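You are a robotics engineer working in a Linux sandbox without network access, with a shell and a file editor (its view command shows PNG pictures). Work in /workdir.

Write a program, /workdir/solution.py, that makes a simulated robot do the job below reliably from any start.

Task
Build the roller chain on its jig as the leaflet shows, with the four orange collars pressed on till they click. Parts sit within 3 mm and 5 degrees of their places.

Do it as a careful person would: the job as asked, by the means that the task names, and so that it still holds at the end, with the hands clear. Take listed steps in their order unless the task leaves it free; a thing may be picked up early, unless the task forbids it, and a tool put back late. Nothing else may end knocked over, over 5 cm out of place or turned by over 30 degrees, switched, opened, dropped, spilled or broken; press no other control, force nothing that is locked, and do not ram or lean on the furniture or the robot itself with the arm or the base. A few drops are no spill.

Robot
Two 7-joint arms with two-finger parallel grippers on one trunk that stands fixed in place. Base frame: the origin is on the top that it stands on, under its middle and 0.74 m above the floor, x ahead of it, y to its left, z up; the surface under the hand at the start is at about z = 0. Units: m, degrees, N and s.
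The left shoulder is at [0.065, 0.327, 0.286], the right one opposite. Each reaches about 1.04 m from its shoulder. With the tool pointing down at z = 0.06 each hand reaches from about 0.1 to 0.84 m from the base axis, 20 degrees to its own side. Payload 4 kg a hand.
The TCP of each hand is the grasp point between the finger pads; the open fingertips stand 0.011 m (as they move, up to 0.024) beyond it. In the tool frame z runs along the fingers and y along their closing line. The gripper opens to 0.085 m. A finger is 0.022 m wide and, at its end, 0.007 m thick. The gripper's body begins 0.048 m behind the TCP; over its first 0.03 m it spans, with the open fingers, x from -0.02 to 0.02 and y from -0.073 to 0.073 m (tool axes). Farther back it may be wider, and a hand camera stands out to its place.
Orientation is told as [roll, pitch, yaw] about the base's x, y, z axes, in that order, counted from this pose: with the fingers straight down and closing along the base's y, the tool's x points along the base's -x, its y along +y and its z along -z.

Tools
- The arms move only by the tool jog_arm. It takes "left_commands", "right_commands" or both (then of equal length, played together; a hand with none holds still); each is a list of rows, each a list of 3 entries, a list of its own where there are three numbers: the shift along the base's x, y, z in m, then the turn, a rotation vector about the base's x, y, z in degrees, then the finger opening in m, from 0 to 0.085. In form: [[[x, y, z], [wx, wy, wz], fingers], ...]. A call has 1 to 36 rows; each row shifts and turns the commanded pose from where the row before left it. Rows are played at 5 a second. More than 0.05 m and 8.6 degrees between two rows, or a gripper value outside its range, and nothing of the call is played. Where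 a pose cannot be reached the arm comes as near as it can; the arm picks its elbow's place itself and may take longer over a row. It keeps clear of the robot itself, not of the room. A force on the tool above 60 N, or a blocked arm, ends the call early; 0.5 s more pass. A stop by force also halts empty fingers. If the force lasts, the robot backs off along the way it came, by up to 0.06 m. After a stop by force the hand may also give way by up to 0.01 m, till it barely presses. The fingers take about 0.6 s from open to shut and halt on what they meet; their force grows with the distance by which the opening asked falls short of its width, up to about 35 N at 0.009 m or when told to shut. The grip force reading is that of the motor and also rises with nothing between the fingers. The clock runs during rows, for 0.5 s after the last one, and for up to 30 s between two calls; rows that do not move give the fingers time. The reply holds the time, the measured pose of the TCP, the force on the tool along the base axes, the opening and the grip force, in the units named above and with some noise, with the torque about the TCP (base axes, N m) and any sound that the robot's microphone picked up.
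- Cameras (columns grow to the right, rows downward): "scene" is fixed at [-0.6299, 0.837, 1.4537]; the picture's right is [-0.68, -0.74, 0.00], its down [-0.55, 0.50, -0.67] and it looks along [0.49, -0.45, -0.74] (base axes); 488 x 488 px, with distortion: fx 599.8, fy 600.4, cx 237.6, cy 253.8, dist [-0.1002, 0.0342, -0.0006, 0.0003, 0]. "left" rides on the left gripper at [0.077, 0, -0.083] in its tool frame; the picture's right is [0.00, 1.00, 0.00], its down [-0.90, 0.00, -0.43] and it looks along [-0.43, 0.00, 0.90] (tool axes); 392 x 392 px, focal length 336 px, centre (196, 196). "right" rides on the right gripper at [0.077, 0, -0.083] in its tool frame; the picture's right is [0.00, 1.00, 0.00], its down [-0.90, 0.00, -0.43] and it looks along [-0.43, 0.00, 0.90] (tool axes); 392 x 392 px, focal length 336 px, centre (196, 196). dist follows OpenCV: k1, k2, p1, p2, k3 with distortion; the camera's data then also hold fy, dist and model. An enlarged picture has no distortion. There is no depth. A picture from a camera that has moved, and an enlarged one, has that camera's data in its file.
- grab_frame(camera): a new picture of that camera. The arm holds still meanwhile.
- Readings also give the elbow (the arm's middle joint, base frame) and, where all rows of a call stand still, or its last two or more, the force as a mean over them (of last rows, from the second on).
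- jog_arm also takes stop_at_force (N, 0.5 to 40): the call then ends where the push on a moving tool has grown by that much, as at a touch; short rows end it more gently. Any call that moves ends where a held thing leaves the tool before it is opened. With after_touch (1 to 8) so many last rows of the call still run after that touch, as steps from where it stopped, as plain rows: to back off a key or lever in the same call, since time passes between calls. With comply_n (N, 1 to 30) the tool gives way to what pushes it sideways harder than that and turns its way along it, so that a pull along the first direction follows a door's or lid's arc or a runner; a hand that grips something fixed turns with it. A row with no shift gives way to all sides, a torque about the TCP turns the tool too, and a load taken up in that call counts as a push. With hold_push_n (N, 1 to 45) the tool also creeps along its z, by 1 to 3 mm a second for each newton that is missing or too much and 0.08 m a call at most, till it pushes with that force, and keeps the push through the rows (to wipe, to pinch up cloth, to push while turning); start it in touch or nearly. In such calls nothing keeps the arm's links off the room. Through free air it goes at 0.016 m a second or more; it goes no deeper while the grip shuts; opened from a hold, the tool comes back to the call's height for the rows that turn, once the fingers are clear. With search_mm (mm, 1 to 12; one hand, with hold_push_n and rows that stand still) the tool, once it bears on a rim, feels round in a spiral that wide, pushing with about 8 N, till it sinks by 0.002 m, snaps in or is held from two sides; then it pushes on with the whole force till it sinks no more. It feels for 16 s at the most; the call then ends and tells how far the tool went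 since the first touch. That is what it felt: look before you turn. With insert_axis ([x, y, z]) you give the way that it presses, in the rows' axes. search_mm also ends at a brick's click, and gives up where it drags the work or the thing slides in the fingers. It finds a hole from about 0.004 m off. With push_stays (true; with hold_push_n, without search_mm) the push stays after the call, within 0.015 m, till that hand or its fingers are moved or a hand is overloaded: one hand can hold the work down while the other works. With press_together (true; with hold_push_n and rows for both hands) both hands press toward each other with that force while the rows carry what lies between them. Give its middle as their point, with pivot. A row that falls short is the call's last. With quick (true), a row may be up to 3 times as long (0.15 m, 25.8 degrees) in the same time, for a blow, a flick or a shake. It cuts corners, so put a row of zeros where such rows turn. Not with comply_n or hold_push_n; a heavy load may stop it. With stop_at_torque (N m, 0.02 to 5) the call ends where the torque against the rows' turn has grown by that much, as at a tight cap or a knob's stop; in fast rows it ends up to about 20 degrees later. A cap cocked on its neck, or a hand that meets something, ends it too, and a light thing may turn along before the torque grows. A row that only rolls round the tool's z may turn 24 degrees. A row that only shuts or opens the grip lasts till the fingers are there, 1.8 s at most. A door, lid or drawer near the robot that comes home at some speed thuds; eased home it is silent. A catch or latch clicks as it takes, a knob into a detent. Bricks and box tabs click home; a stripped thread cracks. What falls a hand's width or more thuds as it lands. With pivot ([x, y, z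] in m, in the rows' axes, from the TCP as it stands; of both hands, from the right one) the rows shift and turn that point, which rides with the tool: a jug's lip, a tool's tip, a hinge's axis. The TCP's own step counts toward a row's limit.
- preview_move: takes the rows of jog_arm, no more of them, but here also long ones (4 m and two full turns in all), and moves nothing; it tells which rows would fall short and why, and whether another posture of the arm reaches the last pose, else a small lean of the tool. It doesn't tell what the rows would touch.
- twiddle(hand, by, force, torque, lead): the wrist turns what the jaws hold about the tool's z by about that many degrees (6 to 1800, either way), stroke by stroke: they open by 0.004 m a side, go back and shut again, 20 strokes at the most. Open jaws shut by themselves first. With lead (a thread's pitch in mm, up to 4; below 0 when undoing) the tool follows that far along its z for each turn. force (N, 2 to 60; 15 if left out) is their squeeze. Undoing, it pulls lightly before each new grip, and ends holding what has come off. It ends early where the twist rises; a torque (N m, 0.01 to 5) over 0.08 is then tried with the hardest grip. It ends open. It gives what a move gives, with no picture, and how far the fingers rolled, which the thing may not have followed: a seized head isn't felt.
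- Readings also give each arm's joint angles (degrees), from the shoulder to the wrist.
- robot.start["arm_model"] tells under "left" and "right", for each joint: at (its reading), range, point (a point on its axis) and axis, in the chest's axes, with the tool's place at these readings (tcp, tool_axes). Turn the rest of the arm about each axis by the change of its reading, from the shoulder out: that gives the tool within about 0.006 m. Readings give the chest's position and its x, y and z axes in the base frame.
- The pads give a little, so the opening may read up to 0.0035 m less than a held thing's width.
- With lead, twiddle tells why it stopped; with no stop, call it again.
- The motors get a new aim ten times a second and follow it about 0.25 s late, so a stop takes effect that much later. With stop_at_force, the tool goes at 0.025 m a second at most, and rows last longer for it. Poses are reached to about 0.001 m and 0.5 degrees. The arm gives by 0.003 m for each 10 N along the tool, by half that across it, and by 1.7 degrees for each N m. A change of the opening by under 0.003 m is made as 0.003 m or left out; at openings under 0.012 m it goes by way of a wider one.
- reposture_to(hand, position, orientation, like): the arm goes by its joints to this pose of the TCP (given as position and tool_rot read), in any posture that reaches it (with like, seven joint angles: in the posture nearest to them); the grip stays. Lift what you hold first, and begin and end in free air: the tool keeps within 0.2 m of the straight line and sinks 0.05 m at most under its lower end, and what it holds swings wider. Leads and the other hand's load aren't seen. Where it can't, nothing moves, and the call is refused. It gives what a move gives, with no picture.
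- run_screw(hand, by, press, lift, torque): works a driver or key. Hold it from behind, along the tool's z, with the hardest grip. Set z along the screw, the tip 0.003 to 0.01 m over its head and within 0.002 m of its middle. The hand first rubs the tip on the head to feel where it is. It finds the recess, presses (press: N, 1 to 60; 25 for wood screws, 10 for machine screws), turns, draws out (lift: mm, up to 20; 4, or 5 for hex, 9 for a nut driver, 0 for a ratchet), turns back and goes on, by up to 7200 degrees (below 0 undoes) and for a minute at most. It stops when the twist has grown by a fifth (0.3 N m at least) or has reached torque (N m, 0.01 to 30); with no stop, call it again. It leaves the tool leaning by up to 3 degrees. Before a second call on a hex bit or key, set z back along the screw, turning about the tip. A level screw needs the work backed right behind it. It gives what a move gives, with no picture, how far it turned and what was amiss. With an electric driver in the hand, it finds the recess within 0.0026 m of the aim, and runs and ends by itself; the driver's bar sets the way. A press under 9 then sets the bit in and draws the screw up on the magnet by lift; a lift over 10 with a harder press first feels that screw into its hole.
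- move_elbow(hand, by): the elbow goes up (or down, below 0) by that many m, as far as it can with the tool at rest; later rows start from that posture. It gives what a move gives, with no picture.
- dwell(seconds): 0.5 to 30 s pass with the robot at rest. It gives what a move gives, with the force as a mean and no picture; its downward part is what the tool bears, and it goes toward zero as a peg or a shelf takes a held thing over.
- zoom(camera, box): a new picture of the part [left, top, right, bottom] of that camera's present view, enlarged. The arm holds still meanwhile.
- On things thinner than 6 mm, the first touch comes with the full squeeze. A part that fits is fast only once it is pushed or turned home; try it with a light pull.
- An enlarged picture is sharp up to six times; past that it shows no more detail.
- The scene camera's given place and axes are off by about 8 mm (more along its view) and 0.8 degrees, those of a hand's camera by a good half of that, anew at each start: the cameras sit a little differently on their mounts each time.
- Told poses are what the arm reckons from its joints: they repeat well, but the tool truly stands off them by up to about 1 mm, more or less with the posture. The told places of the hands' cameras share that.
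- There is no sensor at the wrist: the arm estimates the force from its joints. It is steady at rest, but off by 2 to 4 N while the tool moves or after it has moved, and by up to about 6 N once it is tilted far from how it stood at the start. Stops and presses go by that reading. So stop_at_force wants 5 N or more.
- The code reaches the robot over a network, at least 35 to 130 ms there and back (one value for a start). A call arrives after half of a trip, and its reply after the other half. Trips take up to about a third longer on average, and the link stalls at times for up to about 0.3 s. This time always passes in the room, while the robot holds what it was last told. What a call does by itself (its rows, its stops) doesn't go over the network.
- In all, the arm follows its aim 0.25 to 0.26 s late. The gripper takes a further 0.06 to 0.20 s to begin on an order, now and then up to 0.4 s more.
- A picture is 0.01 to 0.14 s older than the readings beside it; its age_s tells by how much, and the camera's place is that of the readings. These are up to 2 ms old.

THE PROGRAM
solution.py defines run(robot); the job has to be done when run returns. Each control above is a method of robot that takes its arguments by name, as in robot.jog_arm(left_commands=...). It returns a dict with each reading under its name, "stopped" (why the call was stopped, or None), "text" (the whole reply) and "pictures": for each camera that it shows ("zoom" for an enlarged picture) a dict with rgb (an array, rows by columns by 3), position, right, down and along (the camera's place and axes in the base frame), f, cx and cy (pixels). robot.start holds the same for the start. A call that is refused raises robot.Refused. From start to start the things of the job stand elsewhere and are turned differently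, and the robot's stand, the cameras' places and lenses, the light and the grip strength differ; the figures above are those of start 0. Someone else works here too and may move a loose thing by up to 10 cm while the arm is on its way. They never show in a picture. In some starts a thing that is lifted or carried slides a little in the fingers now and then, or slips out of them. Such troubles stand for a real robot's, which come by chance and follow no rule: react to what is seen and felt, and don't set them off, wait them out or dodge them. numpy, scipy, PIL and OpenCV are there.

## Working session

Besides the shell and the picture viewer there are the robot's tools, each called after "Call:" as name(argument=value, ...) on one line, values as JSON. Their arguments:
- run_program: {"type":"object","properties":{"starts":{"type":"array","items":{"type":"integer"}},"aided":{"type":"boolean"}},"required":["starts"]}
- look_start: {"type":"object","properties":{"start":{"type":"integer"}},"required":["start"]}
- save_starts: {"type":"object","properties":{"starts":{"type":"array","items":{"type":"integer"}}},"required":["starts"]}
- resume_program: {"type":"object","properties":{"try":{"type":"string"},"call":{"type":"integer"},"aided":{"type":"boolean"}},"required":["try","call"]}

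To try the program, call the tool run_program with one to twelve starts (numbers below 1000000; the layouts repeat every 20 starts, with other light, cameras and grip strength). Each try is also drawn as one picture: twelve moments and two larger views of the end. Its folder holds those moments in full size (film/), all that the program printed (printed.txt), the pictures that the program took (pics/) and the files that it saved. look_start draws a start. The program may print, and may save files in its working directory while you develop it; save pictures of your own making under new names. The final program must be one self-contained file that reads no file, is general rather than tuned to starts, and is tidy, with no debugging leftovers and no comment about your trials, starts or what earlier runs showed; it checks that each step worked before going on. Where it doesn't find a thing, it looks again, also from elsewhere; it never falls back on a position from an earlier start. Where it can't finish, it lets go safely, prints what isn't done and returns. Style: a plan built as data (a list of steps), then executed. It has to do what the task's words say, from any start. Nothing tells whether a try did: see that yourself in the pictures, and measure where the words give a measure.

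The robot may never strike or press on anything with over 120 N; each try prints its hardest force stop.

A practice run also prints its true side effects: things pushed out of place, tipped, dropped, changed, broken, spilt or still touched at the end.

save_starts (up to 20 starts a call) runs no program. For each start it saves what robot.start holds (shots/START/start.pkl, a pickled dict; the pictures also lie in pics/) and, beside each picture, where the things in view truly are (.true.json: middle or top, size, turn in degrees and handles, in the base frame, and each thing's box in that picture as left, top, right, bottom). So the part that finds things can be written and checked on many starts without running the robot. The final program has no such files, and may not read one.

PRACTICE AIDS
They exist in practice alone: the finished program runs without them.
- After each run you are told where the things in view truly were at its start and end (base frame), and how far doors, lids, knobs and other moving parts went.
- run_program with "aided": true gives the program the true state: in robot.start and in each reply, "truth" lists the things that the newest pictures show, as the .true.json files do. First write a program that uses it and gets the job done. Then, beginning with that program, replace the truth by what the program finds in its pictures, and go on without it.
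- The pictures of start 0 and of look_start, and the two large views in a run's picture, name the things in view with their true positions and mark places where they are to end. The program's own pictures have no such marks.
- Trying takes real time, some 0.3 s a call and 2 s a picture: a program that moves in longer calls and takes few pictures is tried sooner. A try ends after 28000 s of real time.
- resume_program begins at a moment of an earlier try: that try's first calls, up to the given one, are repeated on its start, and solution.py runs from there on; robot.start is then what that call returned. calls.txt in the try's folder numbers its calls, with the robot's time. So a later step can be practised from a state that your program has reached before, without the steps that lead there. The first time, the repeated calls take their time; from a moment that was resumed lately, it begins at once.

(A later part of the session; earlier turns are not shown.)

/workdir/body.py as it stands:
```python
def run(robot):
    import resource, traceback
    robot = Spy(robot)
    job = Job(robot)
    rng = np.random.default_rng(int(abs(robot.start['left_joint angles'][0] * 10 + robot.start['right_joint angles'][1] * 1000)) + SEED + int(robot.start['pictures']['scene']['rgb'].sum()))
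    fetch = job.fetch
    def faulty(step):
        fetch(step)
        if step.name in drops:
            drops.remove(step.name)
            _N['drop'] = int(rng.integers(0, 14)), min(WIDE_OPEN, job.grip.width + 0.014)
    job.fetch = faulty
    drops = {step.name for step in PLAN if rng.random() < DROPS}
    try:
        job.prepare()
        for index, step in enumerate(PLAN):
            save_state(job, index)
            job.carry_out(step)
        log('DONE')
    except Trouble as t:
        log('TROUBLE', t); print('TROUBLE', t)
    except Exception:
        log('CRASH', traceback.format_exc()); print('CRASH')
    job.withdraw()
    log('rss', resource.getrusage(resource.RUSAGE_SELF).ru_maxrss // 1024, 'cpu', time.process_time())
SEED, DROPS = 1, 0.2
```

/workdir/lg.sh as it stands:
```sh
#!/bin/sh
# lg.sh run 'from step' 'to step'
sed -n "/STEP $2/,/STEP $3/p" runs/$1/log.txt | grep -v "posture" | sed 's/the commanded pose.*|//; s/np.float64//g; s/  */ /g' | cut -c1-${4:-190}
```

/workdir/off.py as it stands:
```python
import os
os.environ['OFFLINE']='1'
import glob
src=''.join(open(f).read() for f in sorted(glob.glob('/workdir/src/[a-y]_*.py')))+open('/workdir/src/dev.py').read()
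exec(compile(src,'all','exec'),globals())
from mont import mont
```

```bash
cd /workdir && grep -n 'STEP' runs/028_start63/log.txt | tail -4; ./lg.sh 028_start63 'collar 1' 'xxx' 200 | head -120
```

```text
237:[c277  v100  659.8] STEP collar 1 290
396:[c490  v209 1394.4] STEP collar 2 734
562:[c711  v324 2228.3] STEP collar 3 1298
900:[c1149 v550 4058.6] STEP collar 4 2554
[c277 v100 659.8] STEP collar 1 290
[c277 v100 659.8] grasp 6.8 right <[255.6, 288.9, 35.9] y-180.0 l0.0 r0.0> tilt 0 [0.0, 0.0, 4.5] 20.0 42.0 295
[c279 v101 669.1] pinpoint [254.8, 289.0, 11.0] 0.0 0.92 err[40.8, -96.0, 0.5] tilt 0
[c281 v102 671.4] pinpoint [254.8, 289.0, 11.4] 0.0 0.83 err[40.8, -96.0, 0.9] tilt 0
[c282 v102 674.3] at [-0.0, 0.0, 0.7] [254.3, 289.0, 35.9]
[c283 v102 675.9] gripped 18.4 32.8 [-0.6, -1.4, 5.2]
[c284 v102 678.1] seating 3.7 <[270.2, -55.1, 89.0] y-179.8 l-0.0 r-0.1>
[c285 v102 683.2] > jog_arm INJECTED drop | [243.2, 30.5, 111.3]
[c285 v102 683.2] RETRY collar 1 the right arm was stopped: INJECTED drop
[c293 v106 691.0] search collar [([228.5, 113.8, 18.8], 12)] 302
[c295 v106 701.8] ELBOW <[245.7, 83.9, 120.6] y-60.2 l25.8 r-0.1> [ 39. 30. -15. 114. -34. 31. 97.] [0.227, -0.2019, 0.65]
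[c297 v107 703.0] identify [228.5, 113.8, 18.8] [((0.54), 174, [228.6, 116.1, 18.1]), ((0.53), 6, [228.5, 116.0, 19.7]), ((0.52), 178, [228.6, 115.7, 17.9])]
[c299 v108 712.7] triangulate 0.46 [228.2, 116.5, 10.4] 173 foot 4.7 err[14.2, -268.5, -4.6] tilt 0
[c304 v112 717.8] search collar [([229.1, 116.3, 30.0], 4), ([234.7, 344.4, 15.2], 79)] 325
[c306 v113 733.5] identify [229.1, 116.3, 30.0] [((0.53), 177, [228.3, 115.9, 17.8]), ((0.53), 177, [228.3, 115.9, 17.9]), ((0.51), 88, [234.7, 115.2, 27.2])]
[c308 v114 742.4] triangulate 0.44 [228.2, 115.8, 12.4] 177 foot 7.4 err[14.2, -269.2, -2.6] tilt 0
[c310 v115 748.2] identify [234.7, 344.4, 15.2] [((0.0), 4, [234.8, 337.0, 16.0]), ((0.0), 3, [234.7, 337.0, 13.5]), ((0.0), 88, [242.7, 335.9, 17.4])]
[c315 v119 756.1] search collar [([226.9, 118.8, 6.6], 14), ([236.9, 107.2, 46.6], 7)] 349
[c317 v120 768.2] identify [226.9, 118.8, 6.6] [((0.56), 87, [232.6, 113.3, 67.2]), ((0.53), 176, [228.3, 116.6, 17.7]), ((0.53), 176, [228.3, 116.6, 18.1])]
[c319 v121 778.8] triangulate 0.43 [228.3, 116.8, 11.4] 10 foot 5.4 err[14.3, -268.2, -3.6] tilt 0
[c321 v122 784.0] identify [236.9, 107.2, 46.6] [((0.51), 3, [228.7, 115.6, 18.4]), ((0.51), 177, [228.8, 115.6, 16.8]), ((0.51), 177, [228.8, 115.6, 17.4])]
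[c323 v123 794.0] triangulate 0.47 [228.6, 115.6, 13.1] 177 foot 8.1 err[14.6, -269.4, -1.9] tilt 0
[c328 v127 799.9] search collar [([227.3, -331.1, 20.7], 95)] 376
[c330 v128 808.6] identify [227.3, -331.1, 20.7] [((0.0), 1, [224.5, -340.5, 4.3]), ((0.0), 1, [222.0, -356.9, 21.2]), ((0.0), 91, [223.8, -356.1, 8.5])]
[c335 v132 817.0] search collar [([226.3, 114.2, 21.9], 86), ([252.4, 90.7, 70.0], 90), ([578.5, 117.7, 40.8], 89), ([578.7, -42.2, 45.8], 90)] 386
[c337 v133 825.8] identify [226.3, 114.2, 21.9] [((0.53), 178, [228.6, 115.9, 17.9]), ((0.53), 178, [228.6, 115.9, 17.9]), ((0.51), 87, [234.5, 114.2, 38.0])]
[c339 v134 834.3] triangulate 0.4 [228.4, 116.1, 9.0] 5 foot 3.6 err[14.4, -268.9, -6.0] tilt 0
[c341 v135 838.8] identify [252.4, 90.7, 70.0] [((0.44), 87, [236.9, 114.0, 48.2]), ((0.41), 93, [238.2, 107.2, 71.9]), ((0.39), 170, [233.3, 112.5, 48.3])]
[c343 v136 848.9] triangulate 0.33 [236.3, 114.8, 37.7] 87 foot 27.7 err[22.3, -270.2, 22.7] tilt 0
[c345 v137 854.3] identify [578.5, 117.7, 40.8] [((0.0), 4, [605.0, 114.4, 22.3]), ((0.0), 4, [605.8, 113.8, 14.9]), ((0.0), 91, [565.9, 109.9, 16.2])]
[c351 v141 868.5] search collar [([227.8, 115.4, 7.3], 97), ([331.9, 378.5, 24.2], 87), ([533.1, 510.6, 49.2], 90), ([315.2, 420.0, 12.8], 87)] 450
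[c353 v141 910.1] ELBOW <[245.3, 145.2, 109.8] y60.2 l25.6 r-0.1> [170. -22. 154. 139. -30. 32. 133.] [0.214, 0.34, 0.678]
[c355 v142 911.3] identify [227.8, 115.4, 7.3] [((0.52), 175, [227.9, 116.6, 17.4]), ((0.5), 177, [227.9, 116.6, 18.2]), ((0.49), 7, [228.0, 116.5, 18.4])]
[c355 v142 911.3] STRAIGHTEN [169.8, -21.8, 154.4, 139.1, -30.2, 31.7, 132.8]
[c359 v143 936.3] triangulate 0.44 [227.8, 116.1, 10.9] 177 foot 5.9 err[13.8, -268.9, -4.1] tilt 0
[c361 v144 942.1] identify [331.9, 378.5, 24.2] [((0.39), 91, [332.7, 373.3, 28.0]), ((0.39), 91, [334.0, 370.1, 21.8]), ((0.0), 4, [349.3, 372.4, 3.0])]
[c363 v145 949.3] identify [533.1, 510.6, 49.2] [((0.42), 92, [540.4, 500.5, 49.9]), ((0.38), 92, [542.1, 514.3, 35.0]), ((0.3), 175, [549.3, 522.1, 28.1])]
[c365 v146 955.7] triangulate 0.41 [539.8, 500.6, 59.4] 92 foot 49.5 err[325.8, 115.6, 44.4] tilt 0
[c370 v150 960.7] search collar [([541.2, 500.1, 3.7], 84), ([539.9, 484.9, 5.1], 84), ([220.4, 113.1, 12.7], 91), ([234.4, 121.6, 37.4], 91)] 502
[c372 v151 994.0] identify [541.2, 500.1, 3.7] [((0.35), 167, [548.2, 524.6, 29.6]), ((0.32), 89, [543.7, 519.2, 18.1]), ((0.32), 89, [543.7, 519.2, 18.4])]
[c374 v152 1001.3] identify [539.9, 484.9, 5.1] [((0.36), 93, [541.7, 472.7, 23.7]), ((0.31), 89, [542.9, 492.7, 22.8]), ((0.15), 3, [550.9, 508.8, 26.8])]
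[c376 v153 1010.5] identify [220.4, 113.1, 12.7] [((0.52), 176, [227.2, 116.0, 18.0]), ((0.52), 7, [227.2, 116.2, 20.0]), ((0.51), 7, [227.2, 116.2, 20.0])]
[c378 v154 1020.5] triangulate 0.42 [227.6, 115.7, 11.9] 175 foot 6.6 err[13.6, -269.3, -3.1] tilt 0
[c384 v158 1034.4] search collar [([169.2, -330.4, 14.1], 91)] 534
[c386 v159 1046.7] identify [169.2, -330.4, 14.1] [((0.31), 91, [172.7, -330.0, 31.4]), ((0.29), 92, [172.2, -330.0, 27.1]), ((0.0), 4, [163.9, -323.1, 6.4])]
[c388 v159 1059.0] ELBOW <[330.3, -579.2, 339.6] y149.9 l0.1 r-0.2> [ 84. -13. 118. 93. 11. 81. 3.] [0.065, -0.4171, 0.6978]
[c394 v163 1062.7] search collar [([302.0, 447.1, 12.2], 95), ([316.1, 416.1, 29.6], 84), ([341.9, 359.0, 11.0], 84)] 574
[c396 v163 1098.8] ELBOW <[301.5, 414.4, 113.9] y-89.9 l25.4 r0.2> [-152. -20. -152. 140. 36. 28. -125.] [0.1781, 0.246, 0.681]
[c398 v164 1100.0] identify [302.0, 447.1, 12.2] [((0.0), 4, [320.9, 432.1, 3.8]), ((0.0), 5, [319.7, 433.9, 15.7]), ((0.0), 86, [321.4, 454.9, 29.5])]
[c398 v164 1100.0] STRAIGHTEN [-151.4, -19.7, -151.8, 139.8, 36.4, 28.2, -124.8]
[c402 v165 1118.4] identify [316.1, 416.1, 29.6] [((0.28), 95, [343.0, 427.8, 16.6]), ((0.0), 9, [316.3, 441.2, 12.9]), ((0.0), 3, [316.1, 441.2, 4.4])]
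[c404 v166 1124.6] identify [341.9, 359.0, 11.0] [((0.46), 86, [353.7, 342.8, 8.5]), ((0.45), 86, [353.7, 342.5, 5.4]), ((0.0), 4, [343.5, 375.6, 17.0])]
[c406 v167 1131.4] triangulate 0.3 [353.6, 342.7, 9.0] 86 foot -0.8 err[139.6, -42.3, -6.0] tilt 0
[c407 v167 1137.8] STRAIGHTEN [83.3, -12.6, 117.4, 93.4, 11.1, 80.8, 2.7]
[c414 v171 1148.6] search collar [] 600
[c416 v171 1163.1] ELBOW <[480.2, -366.7, 346.0] y89.9 l25.4 r-0.1> [ -6. 19. -27. 84. 32. 89. -114.] [0.1941, -0.351, 0.684]
[c421 v175 1164.3] search collar [([240.5, -356.8, 42.6], 83), ([228.6, -341.8, 16.1], 96), ([253.9, -343.6, 69.4], 89)] 603
[c423 v176 1170.6] identify [240.5, -356.8, 42.6] [((0.0), 3, [221.5, -355.8, 18.6]), ((0.0), 2, [223.9, -335.7, 4.8]), ((0.0), 87, [223.2, -354.1, 10.4])]
[c425 v176 1187.0] ELBOW <[228.9, -375.9, 117.5] y-89.7 l25.6 r0.2> [-68. 20. -25. 139. -16. 41. 146.] [0.1079, -0.4611, 0.6829]
[c427 v177 1188.2] identify [228.6, -341.8, 16.1] [((0.0), 4, [219.9, -360.9, 2.4]), ((0.0), 4, [221.6, -358.9, 22.8]), ((0.0), 90, [226.1, -342.1, 18.5])]
[c429 v178 1195.1] identify [253.9, -343.6, 69.4] [((0.0), 1, [236.8, -352.5, 1.1]), ((0.0), 1, [234.4, -364.8, -0.6]), ((0.0), 93, [228.2, -342.5, 29.2])]
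[c435 v182 1207.5] search collar [([668.1, 510.5, 24.1], 93), ([650.2, 514.1, 68.7], 92), ([540.0, 504.0, 36.3], 81), ([634.7, 514.5, 53.6], 93)] 642
[c437 v183 1233.9] identify [668.1, 510.5, 24.1] [((0.47), 88, [658.9, 504.1, 35.6]), ((0.47), 88, [658.6, 504.2, 27.0]), ((0.33), 3, [657.5, 511.8, 18.7])]
[c439 v184 1240.8] triangulate 0.33 [658.5, 504.2, 25.7] 88 foot 15.8 err[444.5, 119.2, 10.7] tilt 0
[c441 v185 1244.4] identify [650.2, 514.1, 68.7] [((0.44), 88, [664.6, 490.8, 16.4]), ((0.44), 88, [664.6, 490.4, 15.6]), ((0.32), 175, [659.5, 511.0, 37.2])]
[c443 v186 1250.6] triangulate 0.3 [664.4, 491.0, 22.1] 94 foot 12.3 err[450.4, 106.0, 7.1] tilt 0
[c445 v187 1255.1] identify [540.0, 504.0, 36.3] [((0.34), 171, [546.6, 521.9, 32.2]), ((0.31), 8, [546.7, 522.0, 32.9]), ((0.28), 173, [548.8, 520.7, 20.0])]
[c450 v191 1262.9] search collar [([592.0, 521.3, 6.0], 97), ([355.3, 383.5, -1.6], 98), ([545.7, 533.3, 75.9], 83), ([375.2, 358.3, 28.2], 96)] 679
[c452 v192 1284.8] identify [592.0, 521.3, 6.0] [((0.34), 89, [565.4, 516.6, 18.9]), ((0.34), 89, [578.7, 515.8, 24.8]), ((0.17), 177, [577.3, 513.7, 22.6])]
[c454 v193 1292.2] identify [355.3, 383.5, -1.6] [((0.61), 88, [365.1, 371.6, 42.8]), ((0.49), 89, [355.7, 394.9, 29.6]), ((0.0), 5, [339.4, 368.9, 15.9])]
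[c456 v194 1299.0] triangulate 0.38 [355.9, 395.5, 17.8] 88 foot 8.1 err[141.9, 10.5, 2.8] tilt 0
[c458 v195 1303.5] identify [545.7, 533.3, 75.9] [((0.32), 149, [547.1, 517.7, 25.4]), ((0.27), 174, [545.5, 516.8, 5.2]), ((0.26), 2, [545.5, 517.0, 6.1])]
[c463 v199 1311.2] search collar [([318.0, 486.8, 66.8], 89), ([326.6, 467.6, 35.9], 91)] 701
[c465 v200 1320.7] identify [318.0, 486.8, 66.8] [((0.5), 90, [328.4, 462.2, 54.7]), ((0.12), 5, [304.3, 467.8, 21.0]), ((0.11), 176, [303.1, 467.4, 23.2])]
[c467 v201 1328.0] triangulate 0.34 [328.7, 461.4, 53.3] 90 foot 43.6 err[114.7, 76.4, 38.3] tilt 0
[c469 v202 1332.1] identify [326.6, 467.6, 35.9] [((0.5), 87, [320.2, 454.3, 30.3]), ((0.49), 87, [319.5, 454.0, 16.1]), ((0.2), 2, [304.1, 448.1, 21.3])]
[c471 v203 1339.6] triangulate 0.35 [319.2, 453.7, 7.3] 87 foot -2.6 err[105.2, 68.7, -7.7] tilt 0
[c471 v203 1339.6] grasp 18.1 right <[235.7, 336.7, 35.9] y-180.0 l0.0 r0.0> tilt 0 [0.0, 0.0, 4.5] 20.0 42.0 732
[c474 v204 1366.4] pinpoint [234.5, 336.8, 11.0] 0.1 0.9 err[20.5, -48.2, 0.5] tilt 0
[c476 v205 1368.5] pinpoint [234.8, 337.0, 11.5] 0.1 0.83 err[20.8, -48.0, 1.0] tilt 0
[c477 v205 1371.4] at [0.4, 0.7, 0.1] [234.3, 336.9, 35.9]
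[c478 v205 1373.0] gripped 19.4 32.9 [0.1, -0.6, 2.6]
[c479 v205 1375.2] seating 4.0 <[270.6, -54.5, 88.4] y180.0 l-0.0 r0.0>
[c481 v206 1380.3] held 0.82 141 moved [0.1, -0.7, -2.2] [-0.1 0.2 0. ] blend 0.2 err[25.3, -439.1, 75.5] tilt 0
[c482 v207 1380.3] support pin 1 0.82 104 [-74.6, 0.0, 66.2] 0.2
[c484 v208 1382.9] held 0.77 141 moved [0.0, 0.0, 0.0] [0. 0.3 0. ] blend 0.4 err[54.8, -439.9, 64.0] tilt 0
[c485 v208 1384.8] start [0.0, 0.3, 7.2] [1.3, -0.2, 2.1]
[c486 v208 1389.6] > jog_arm stopped in row 21 (right hand): the force on the tool changed by as much as was asked; heard: snap [270.2, -54.7, 85.8]
[c486 v208 1389.6] end [0.2, -0.0, -0.4] [1.0, 0.4, 2.2] [-0.17, 0.1, -0.12] 19.4 True
[c490 v209 1394.4] inspect 0.79 160 [0.4, -0.4, 1.2] 0.5 0.0 err[55.5, -439.6, 51.9] tilt 0
[c490 v209 1394.4] STEP collar 2 734
[c495 v213 1397.5] search collar [([236.0, 97.8, 40.5], 85), ([238.7, 82.4, 68.9], 85), ([233.5, 114.1, 14.4], 85)] 753
[c497 v213 1423.7] ELBOW <[253.5, 68.6, 142.4] y-60.2 l25.0 r-0.1> [ 33. 28. -20. 114. -26. 34. 90.] [0.227, -0.2301, 0.6591]
[c499 v214 1425.0] identify [236.0, 97.8, 40.5] [((0.51), 1, [228.8, 115.3, 20.1]), ((0.51), 177, [228.8, 115.5, 17.5]), ((0.51), 5, [229.0, 115.6, 19.8])]
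[c501 v215 1435.3] triangulate 0.42 [228.3, 116.2, 9.3] 174 foot 3.8 err[14.3, -268.8, -5.7] tilt 0
[c503 v216 1440.4] identify [238.7, 82.4, 68.9] [((0.43), 22, [231.5, 111.9, 43.1]), ((0.42), 30, [232.0, 111.4, 49.2]), ((0.42), 90, [235.4, 106.1, 69.7])]
[c505 v217 1451.2] triangulate 0.32 [235.6, 106.8, 64.7] 92 foot 54.7 err[21.6, -278.2, 49.7] tilt 0
[c507 v218 1456.2] identify [233.5, 114.1, 14.4] [((0.54), 174, [228.5, 116.2, 16.8]), ((0.54), 174, [228.5, 116.2, 16.8]), ((0.53), 6, [228.5, 116.1, 18.9])]
[c509 v219 1465.6] triangulate 0.47 [228.3, 116.6, 10.4] 8 foot 4.6 err[14.3, -268.4, -4.6] tilt 0
[c514 v223 1470.8] search collar [([226.9, 118.1, 7.2], 163), ([238.2, 102.0, 63.1], 16), ([198.5, -200.2, 44.8], 97)] 797
[c516 v224 1483.7] identify [226.9, 118.1, 7.2] [((0.54), 87, [234.5, 114.9, 37.6]), ((0.53), 87, [233.2, 113.4, 63.8]), ((0.53), 177, [228.7, 116.1, 17.2])]
[c518 v225 1492.8] triangulate 0.44 [235.1, 114.9, 26.7] 87 foot 16.7 err[21.1, -270.1, 11.7] tilt 0
[c520 v226 1497.4] identify [238.2, 102.0, 63.1] [((0.51), 177, [228.5, 115.8, 18.7]), ((0.51), 172, [228.5, 116.2, 18.8]), ((0.5), 2, [228.5, 115.7, 20.8])]
[c522 v227 1507.6] triangulate 0.43 [228.2, 116.9, 12.0] 171 foot 6.1 err[14.2, -268.1, -3.0] tilt 0
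[c524 v228 1513.6] identify [198.5, -200.2, 44.8] [((0.0), 1, [187.5, -217.3, 12.7]), ((0.0), 3, [188.1, -218.6, 21.8]), ((0.0), 89, [188.6, -219.9, 27.9])]
[c529 v232 1522.2] search collar [([260.8, -52.1, 55.1], 90)] 840
[c531 v233 1539.6] identify [260.8, -52.1, 55.1] [((0.0), 4, [270.3, -55.4, 66.6]), ((0.0), 1, [265.9, -76.4, 50.7]), ((0.0), 91, [261.6, -46.5, 82.0])]
[c536 v237 1550.5] search collar [([229.2, 116.5, 27.9], 176), ([261.4, -77.4, 5.1], 87), ([345.3, 356.6, 7.7], 176)] 862
[c538 v238 1566.8] identify [229.2, 116.5, 27.9] [((0.53), 177, [228.7, 116.0, 18.4]), ((0.53), 177, [228.7, 116.0, 18.1]), ((0.51), 4, [228.5, 116.4, 20.4])]
[c540 v239 1575.7] triangulate 0.42 [228.4, 117.0, 11.1] 172 foot 5.4 err[14.4, -268.0, -3.9] tilt 0
[c542 v240 1581.0] identify [261.4, -77.4, 5.1] [((0.0), 1, [271.0, -54.5, 61.8]), ((0.0), 1, [281.0, -95.7, 4.7]), ((0.0), 84, [241.7, -94.2, 70.4])]
[c544 v241 1591.9] identify [345.3, 356.6, 7.7] [((0.0), 2, [343.6, 379.9, 6.4]), ((0.0), 1, [343.5, 380.0, 6.1]), ((0.0), 89, [347.2, 351.2, 9.2])]
[c549 v245 1600.8] search collar [([233.7, 107.5, 35.7], 97), ([579.2, -41.4, 41.7], 90), ([219.4, 119.7, 10.6], 88), ([251.5, 91.1, 67.0], 98)] 893
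[c551 v246 1612.2] identify [233.7, 107.5, 35.7] [((0.53), 178, [228.8, 115.9, 17.8]), ((0.52), 178, [228.8, 115.9, 18.1]), ((0.5), 2, [228.8, 115.8, 19.6])]
[c553 v247 1621.3] triangulate 0.42 [228.5, 116.5, 9.7] 12 foot 3.3 err[14.5, -268.5, -5.3] tilt 0
[c555 v248 1627.4] identify [579.2, -41.4, 41.7] [((0.0), 4, [565.6, -15.8, 15.3]), ((0.0), 3, [566.4, -29.0, 8.7]), ((0.0), 91, [578.3, -41.8, 25.1])]
[c557 v249 1636.2] identify [219.4, 119.7, 10.6] [((0.53), 85, [233.6, 115.1, 36.9]), ((0.5), 176, [228.2, 116.4, 17.3]), ((0.5), 176, [228.2, 116.3, 17.5])]
[c559 v250 1645.6] triangulate 0.44 [234.3, 115.4, 28.5] 85 foot 18.2 err[20.3, -269.6, 13.5] tilt 0
[c564 v254 1652.0] search collar [] 927
[c567 v254 1670.0] ELBOW <[329.5, 266.4, 346.4] y-90.1 l25.4 r0.0> [ -92. -10. -116. 99. 15. 87. -115.] [0.048, 0.2538, 0.7]
```

```bash
cd /workdir && cat t31.py && python3 t31.py 028_start63 3 106 107 108 109 113 114 && cp tmp/a.png tmp/b.png && python3 t31.py 028_start68 3 124 125 126 154 155 156
```

```text
import sys
from off import *
run=sys.argv[1]
ims=[load_view('runs/'+run,int(n)) for n in sys.argv[3:]]
mont([overlay(v,k=1) for v in ims],int(sys.argv[2]))
```

View /workdir/tmp/b.png

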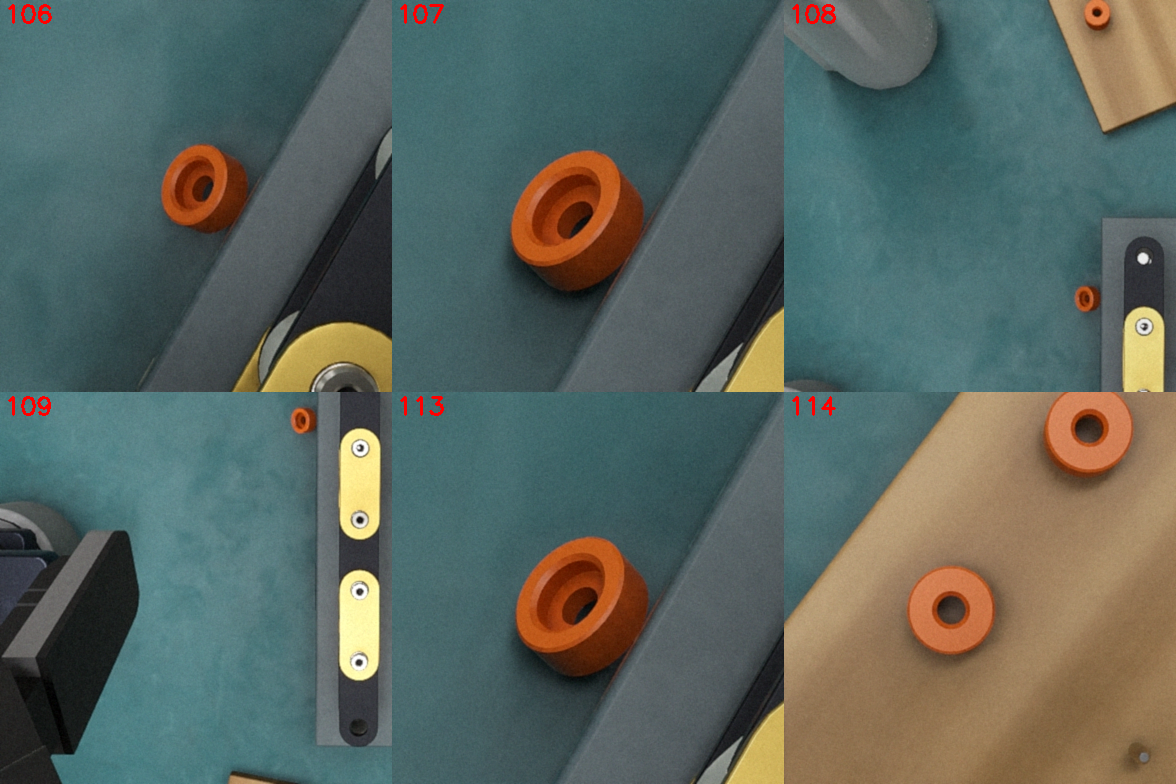

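View /workdir/tmp/a.png

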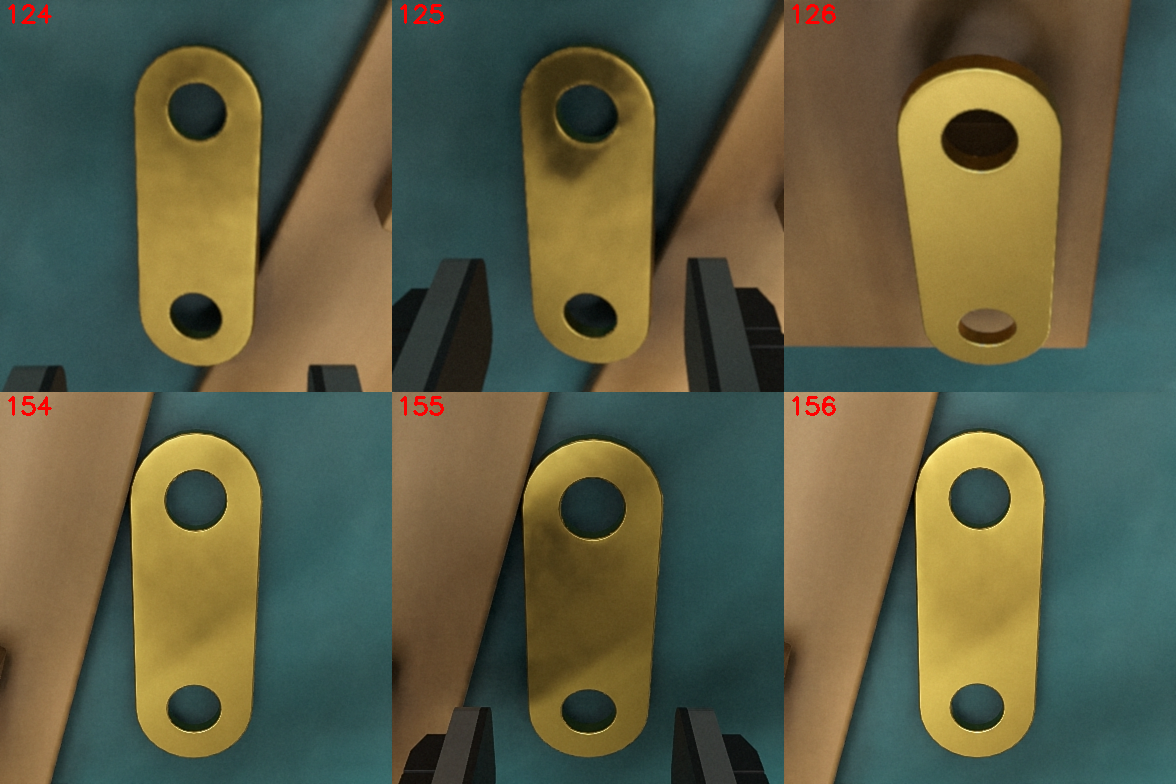

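```bash
cd /workdir && cat mkres.py body_exp.py off.py ed.py; ls runs/028_start63/state_*; grep -c INJECTED runs/028_start63/log.txt; grep -n INJECTED runs/028_start63/log.txt | cut -c1-100; sed -n 283,296p runs/028_start63/calls.txt | cut -c1-150
```

```text
# mkres.py state.pkl body.py  -> solution.py with the state embedded
import sys,base64,subprocess
b=base64.b64encode(open(sys.argv[1],'rb').read()).decode()
open('/workdir/tmp/body_res.py','w').write(f"""import base64
def restored(robot):
    open('st.pkl','wb').write(base64.b64decode('{b}'))
    job = Job(robot); index = load_state(job, 'st.pkl')
    for arm in job.arms.values(): arm.aim = arm.measured
    return job, index
"""+open(sys.argv[2]).read())
subprocess.run(['/workdir/mk.sh','tmp/body_res.py'])
def run(robot):
    import traceback
    robot = Spy(robot)
    job, index = restored(robot)
    try:
        for step in PLAN[index:index + 1]:
            job.carry_out(step)
        log('DONE')
    except Trouble as t: log('TROUBLE', t)
    except Exception: log('CRASH', traceback.format_exc())
    job.withdraw()
import os
os.environ['OFFLINE']='1'
import glob
src=''.join(open(f).read() for f in sorted(glob.glob('/workdir/src/[a-y]_*.py')))+open('/workdir/src/dev.py').read()
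exec(compile(src,'all','exec'),globals())
from mont import mont
def sub(f,a,b):
    f='/workdir/src/'+f
    s=open(f).read(); assert s.count(a)==1,(f,a,s.count(a)); open(f,'w').write(s.replace(a,b))
def between(f,a,b,new):
    f='/workdir/src/'+f
    s=open(f).read(); assert s.count(a)==1,(f,a,s.count(a)); i=s.index(a); j=s.index(b,i+1) if b else len(s); open(f,'w').write(s[:i]+new+s[j:])
runs/028_start63/state_112.pkl
runs/028_start63/state_1149.pkl
runs/028_start63/state_130.pkl
runs/028_start63/state_148.pkl
runs/028_start63/state_168.pkl
runs/028_start63/state_187.pkl
runs/028_start63/state_205.pkl
runs/028_start63/state_223.pkl
runs/028_start63/state_241.pkl
runs/028_start63/state_259.pkl
runs/028_start63/state_277.pkl
runs/028_start63/state_490.pkl
runs/028_start63/state_711.pkl
runs/028_start63/state_76.pkl
runs/028_start63/state_94.pkl
4
245:[c285  v102  683.2]    > jog_arm INJECTED drop |  [243.2, 30.5, 111.3]
246:[c285  v102  683.2]   RETRY collar 1 the right arm was stopped: INJECTED drop
722:[c919  v433 3098.4]    > jog_arm INJECTED drop |  [269.0, 43.4, 116.7]
723:[c919  v433 3098.4]   RETRY collar 3 the left arm was stopped: INJECTED drop
283 675.9 s jog_arm
284 678.1 s jog_arm
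285 681.6 s jog_arm
286 683.2 s jog_arm
287 684.2 s jog_arm
288 685.8 s jog_arm
289 687.0 s jog_arm
290 691.0 s jog_arm
291 691.1 s zoom
292 691.2 s zoom
293 691.3 s zoom
294 691.4 s zoom
295 698.6 s jog_arm
296 701.8 s move_elbow
```

```bash
cd /workdir && grep -B3 -A12 'RETRY.*no inner link' runs/028_start67/log.txt | grep -v posture | sed 's/np.float64//g; s/  */ /g' | cut -c1-200; echo ------; grep -B10 -A16 'RETRY.*did not go home' runs/028_start71/log.txt | grep -v posture | sed 's/np.float64//g; s/  */ /g' | cut -c1-200; echo -----;  grep -B5 -A3 'RETRY.*met something' runs/028_start78/log.txt | grep -v posture | sed 's/np.float64//g; s/  */ /g' | cut -c1-200; grep -B8 -A5 'was refused' runs/028_start63/log.txt | sed 's/np.float64//g; s/  */ /g' | cut -c1-300
```

```text
[c245 v93 570.6] identify [253.9, -72.1, 47.6] [((0.56), 89, [271.9, -47.3, 21.2]), ((0.0), 2, [270.2, -79.0, 40.1]), ((0.0), 2, [270.1, -78.8, 35.5])]
[c247 v94 580.0] triangulate 0.52 [272.1, -47.9, 21.1] 89 foot 7.1 err[2.1, 32.1, -20.9] tilt 0
[c247 v94 580.0] RETRY inner link 4-B no inner link is known that an arm can take
[c254 v98 614.0] search inner link [([367.7, -78.5, 18.3], 90), ([254.8, 14.2, 40.5], 1), ([355.8, -57.4, 23.6], 89), ([381.5, -101.6, 17.9], 88)] 435
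[c256 v99 636.8] identify [367.7, -78.5, 18.3] [((0.69), 85, [368.3, -77.1, 13.9]), ((0.67), 85, [368.3, -77.2, 13.4]), ((0.37), 6, [372.0, -80.7, 24.0])]
[c258 v100 643.8] triangulate 0.66 [367.7, -77.5, 12.6] 90 foot -1.5 err[0.7, 0.5, -1.4] tilt 90
[c258 v100 643.8] grasp 108.5 right <[372.5, -74.8, 19.4] y-150.5 l-36.0 r0.0> tilt 90 [0.0, 0.0, 15.0] 78.0 85.0 456
[c260 v101 663.9] pinpoint [366.5, -78.1, 13.1] tilt 90 0.79 err[-0.5, -0.1, -0.9] tilt 90
[c262 v102 666.0] pinpoint [366.6, -78.2, 13.3] tilt 90 0.79 err[-0.4, -0.2, -0.7] tilt 90
[c263 v102 669.7] at [0.1, -0.8, -0.3] [371.3, -75.5, 18.7]
[c264 v102 671.6] gripped 78.1 21.0 [1.7, 0.7, 1.9]
------
[c365 v129 970.9] at [0.4, 0.2, -0.9] [311.4, 258.0, 35.9]
[c366 v129 972.5] gripped 20.3 42.9 [-1.0, 0.9, 0.4]
[c367 v129 974.7] seating 4.0 <[270.6, -55.2, 87.4] y150.0 l0.0 r0.1>
[c369 v130 979.1] held 0.87 153 moved [-0.0, -0.9, -2.5] [-4.7 0.3 0.1] blend 0.0 err[-63.2, -400.2, 75.2] tilt 0
[c370 v131 979.1] support pin 1 0.85 104 [-73.8, -0.4, 65.9] 0.1
[c372 v132 981.7] held 0.87 153 moved [0.0, 0.0, -0.1] [-0.5 -0.1 0. ] blend 0.2 err[-38.1, -414.6, 63.2] tilt 0
[c373 v132 983.6] start [-0.6, -0.2, 6.0] [0.4, 0.7, -0.3]
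[c374 v132 987.7] > jog_arm stopped in row 18 (right hand): the force on the tool changed by as much as was asked; the commanded pose now lies on th | [269.6, -56.0, 86.5]
[c374 v132 987.7] end [-0.0, 0.1, 1.8] [0.5, 0.1, 1.3] [-0.08, -0.08, -0.05] 20.3 False
[c374 v132 987.7] RETRY collar 1 the collar did not go home
[c376 v132 990.7] seating inf None
[c377 v133 990.7] held 0.86 153 moved [-0.0, 0.0, 0.0] [-0. -0.1 -0. ] blend 0.2 err[-37.9, -415.3, 76.3] tilt 0
[c377 v133 990.7] clearing 8.8 <[400.4, -40.3, 24.4] y-150.0 l0.0 r0.0> 227 tilt 5 875
[c379 v133 1010.5] ELBOW <[400.4, -40.8, 107.4] y-150.2 l-0.1 r-0.3> [ 30. 34. -14. 102. 11. 45. -20.] [0.2631, -0.2178, 0.637]
[c382 v133 1016.9] put [-0.1, -0.2, 0.2] err[91.8, -401.1, -8.3] tilt 0
[c386 v134 1023.2] identify [399.8, -40.1, 6.7] [((0.95), 4, [399.9, -40.9, 5.8]), ((0.95), 3, [399.8, -40.5, 5.7]), ((0.74), 176, [399.8, -40.9, 5.0])]
[c388 v135 1030.3] triangulate 0.95 [400.0, -40.6, 6.5] 2 foot 1.7 err[92.0, -401.6, -8.5] tilt 0
[c388 v135 1030.3] grasp 5.5 right <[400.0, -40.6, 25.9] y150.0 l0.0 r0.0> tilt 2 [0.0, 0.0, 4.5] 20.0 42.0 889
[c390 v136 1041.8] pinpoint [400.5, -41.3, 0.8] -0.0 0.93 err[92.5, -402.2, -9.7] tilt 0
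[c392 v137 1044.0] pinpoint [400.5, -41.0, 0.8] -0.0 0.93 err[92.5, -402.0, -9.7] tilt 0
[c393 v137 1046.8] at [-0.0, -0.3, -0.4] [400.3, -40.9, 25.9]
[c394 v137 1048.4] gripped 19.9 42.7 [0.8, 0.6, 0.9]
-----
[c319 v117 758.6] grasp 58.1 left <[161.6, 118.5, 26.2] y149.5 l-6.0 r0.0> tilt 10 [0.0, 0.0, 2.0] 28.0 44.0 307
[c321 v118 789.5] pinpoint [160.3, 119.7, 7.0] tilt 9 0.91 err[0.3, -0.3, -1.0] tilt 10
[c323 v119 791.5] pinpoint [160.3, 119.6, 7.0] tilt 9 0.88 err[0.3, -0.4, -1.0] tilt 10
[c324 v119 794.1] > jog_arm stopped in row 9 (left hand): the force on the tool changed by as much as was asked; the commanded pose now lies on the | [162.2, 118.1, 30.9]
[c324 v119 794.1] RETRY upper plate 3-4 the fingers met something beside the outer plate
[c326 v119 799.0] grasp 63.8 left <[162.8, 118.1, 25.2] y150.1 l-9.0 r0.0> tilt 9 [0.0, 0.0, 2.0] 28.0 36.0 334
[c328 v120 826.9] pinpoint [160.1, 119.8, 6.8] tilt 9 0.91 err[0.1, -0.2, -1.2] tilt 10
[c330 v121 829.2] pinpoint [160.4, 119.6, 7.3] tilt 9 0.88 err[0.4, -0.4, -0.7] tilt 10
[c331 v121 831.9] > jog_arm stopped in row 9 (left hand): the force on the tool changed by as much as was asked; the commanded pose now lies on the | [162.6, 118.0, 32.3]
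[c331 v121 831.9] RETRY upper plate 3-4 the fingers met something beside the outer plate
[c333 v121 836.7] grasp 96.8 right <[145.6, 128.2, 24.4] y150.0 l-3.0 r0.0> tilt 9 [18.0, 0.0, 2.0] 28.0 44.0 379
[c335 v121 872.6] ELBOW <[330.2, 579.5, 340.1] y-120.1 l0.2 r-0.3> [ 84. -12. 118. 93. 11. 81. -27.] [0.0661, 0.4161, 0.6983]
[c1331 v646 4868.0] posture <[593.7, 487.2, 108.0] y-90.0 l25.5 r0.0> [ 4. 44. 12. 86. 23. 51. -100.] [ -3. 44. 0. 86. 32. 54. -108.] sag 0.002
[c1332 v647 4868.0] identify [593.9, 520.9, 6.0] [((0.32), 89, [578.8, 515.9, 29.5]), ((0.32), 89, [578.6, 515.9, 24.7]), ((0.17), 176, [573.1, 513.8, 6.8])]
[c1333 v647 4877.3] posture <[357.0, 342.9, 103.8] y-90.0 l25.5 r-0.0> [ 34. 26. 16. 129. 28. 38. -133.] [ 22. 26. 0. 128. 36. 42. -143.] sag 0.001
[c1334 v648 4877.3] identify [357.1, 376.5, -6.4] [((0.64), 89, [357.2, 390.1, 39.9]), ((0.61), 89, [365.5, 370.3, 42.5]), ((0.0), 6, [338.8, 370.4, 13.9])]
[c1334 v648 4877.3] route 6 faults 0.0 25.0 [<[357.0, 342.9, 103.9] y-90.0 l25.5 r-0.0>, <[300.0, 342.9, 103.9] y-90.0 l25.5 r-0.0>, <[300.0, 482.7, 107.1] y120.0 l25.5 r0.0>, <[373.5, 482.7, 107.1] y120.0 l25.5 r0.0>]
[c1335 v648 4890.4] posture <[373.5, 482.8, 107.2] y120.0 l25.5 r0.0> [-70. 33. -32. 119. 167. -38. -67.] [-47. 29. 0. 120. -35. 45. 136.] sag 0.015
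[c1336 v649 4890.4] triangulate 0.42 [357.0, 390.1, 34.2] 91 foot 24.5 err[87.0, 345.1, -32.8] tilt 0
[c1336 v649 4890.4] STRAIGHTEN [-70.2, 32.8, -31.6, 119.1, 166.7, -38.5, -67.1]
[c1338 v649 4895.3] RETRY looking at the collar reposture_to was refused: it found no way there; nothing moved
[c1341 v649 4906.8] > jog_arm None | left hand out of reach, approached as far as the arm can: row 9 (row 9: joint 5, 7 at its end (1 is at the shoulder); short by 0.001 m and 7.0 degrees) [374.8, 481.7, 369.8]
[c1341 v649 4906.8] STRAIGHTEN [121.1, 15.7, 154.7, 111.7, 175.6, -57.3, 174.9]
[c1345 v649 4938.4] posture <[220.3, 666.2, 347.3] y-89.9 l25.6 r0.0> [-52. -6. -1. 111. 19. 56. -46.] [-52. -6. 0. 111. 19. 57. -46.] sag 0.0
[c1349 v653 4938.4] search collar [([321.8, 479.0, 52.3], 91), ([328.3, 465.2, 23.6], 91)] 3137
[c1350 v653 4949.0] posture <[321.8, 445.1, 154.2] y-89.9 l25.6 r-0.0> [ -9. 13. -15. 134. 43. 45. -130.] [ 4. 12. 0. 134. 40. 42. -126.] sag 0.001
```

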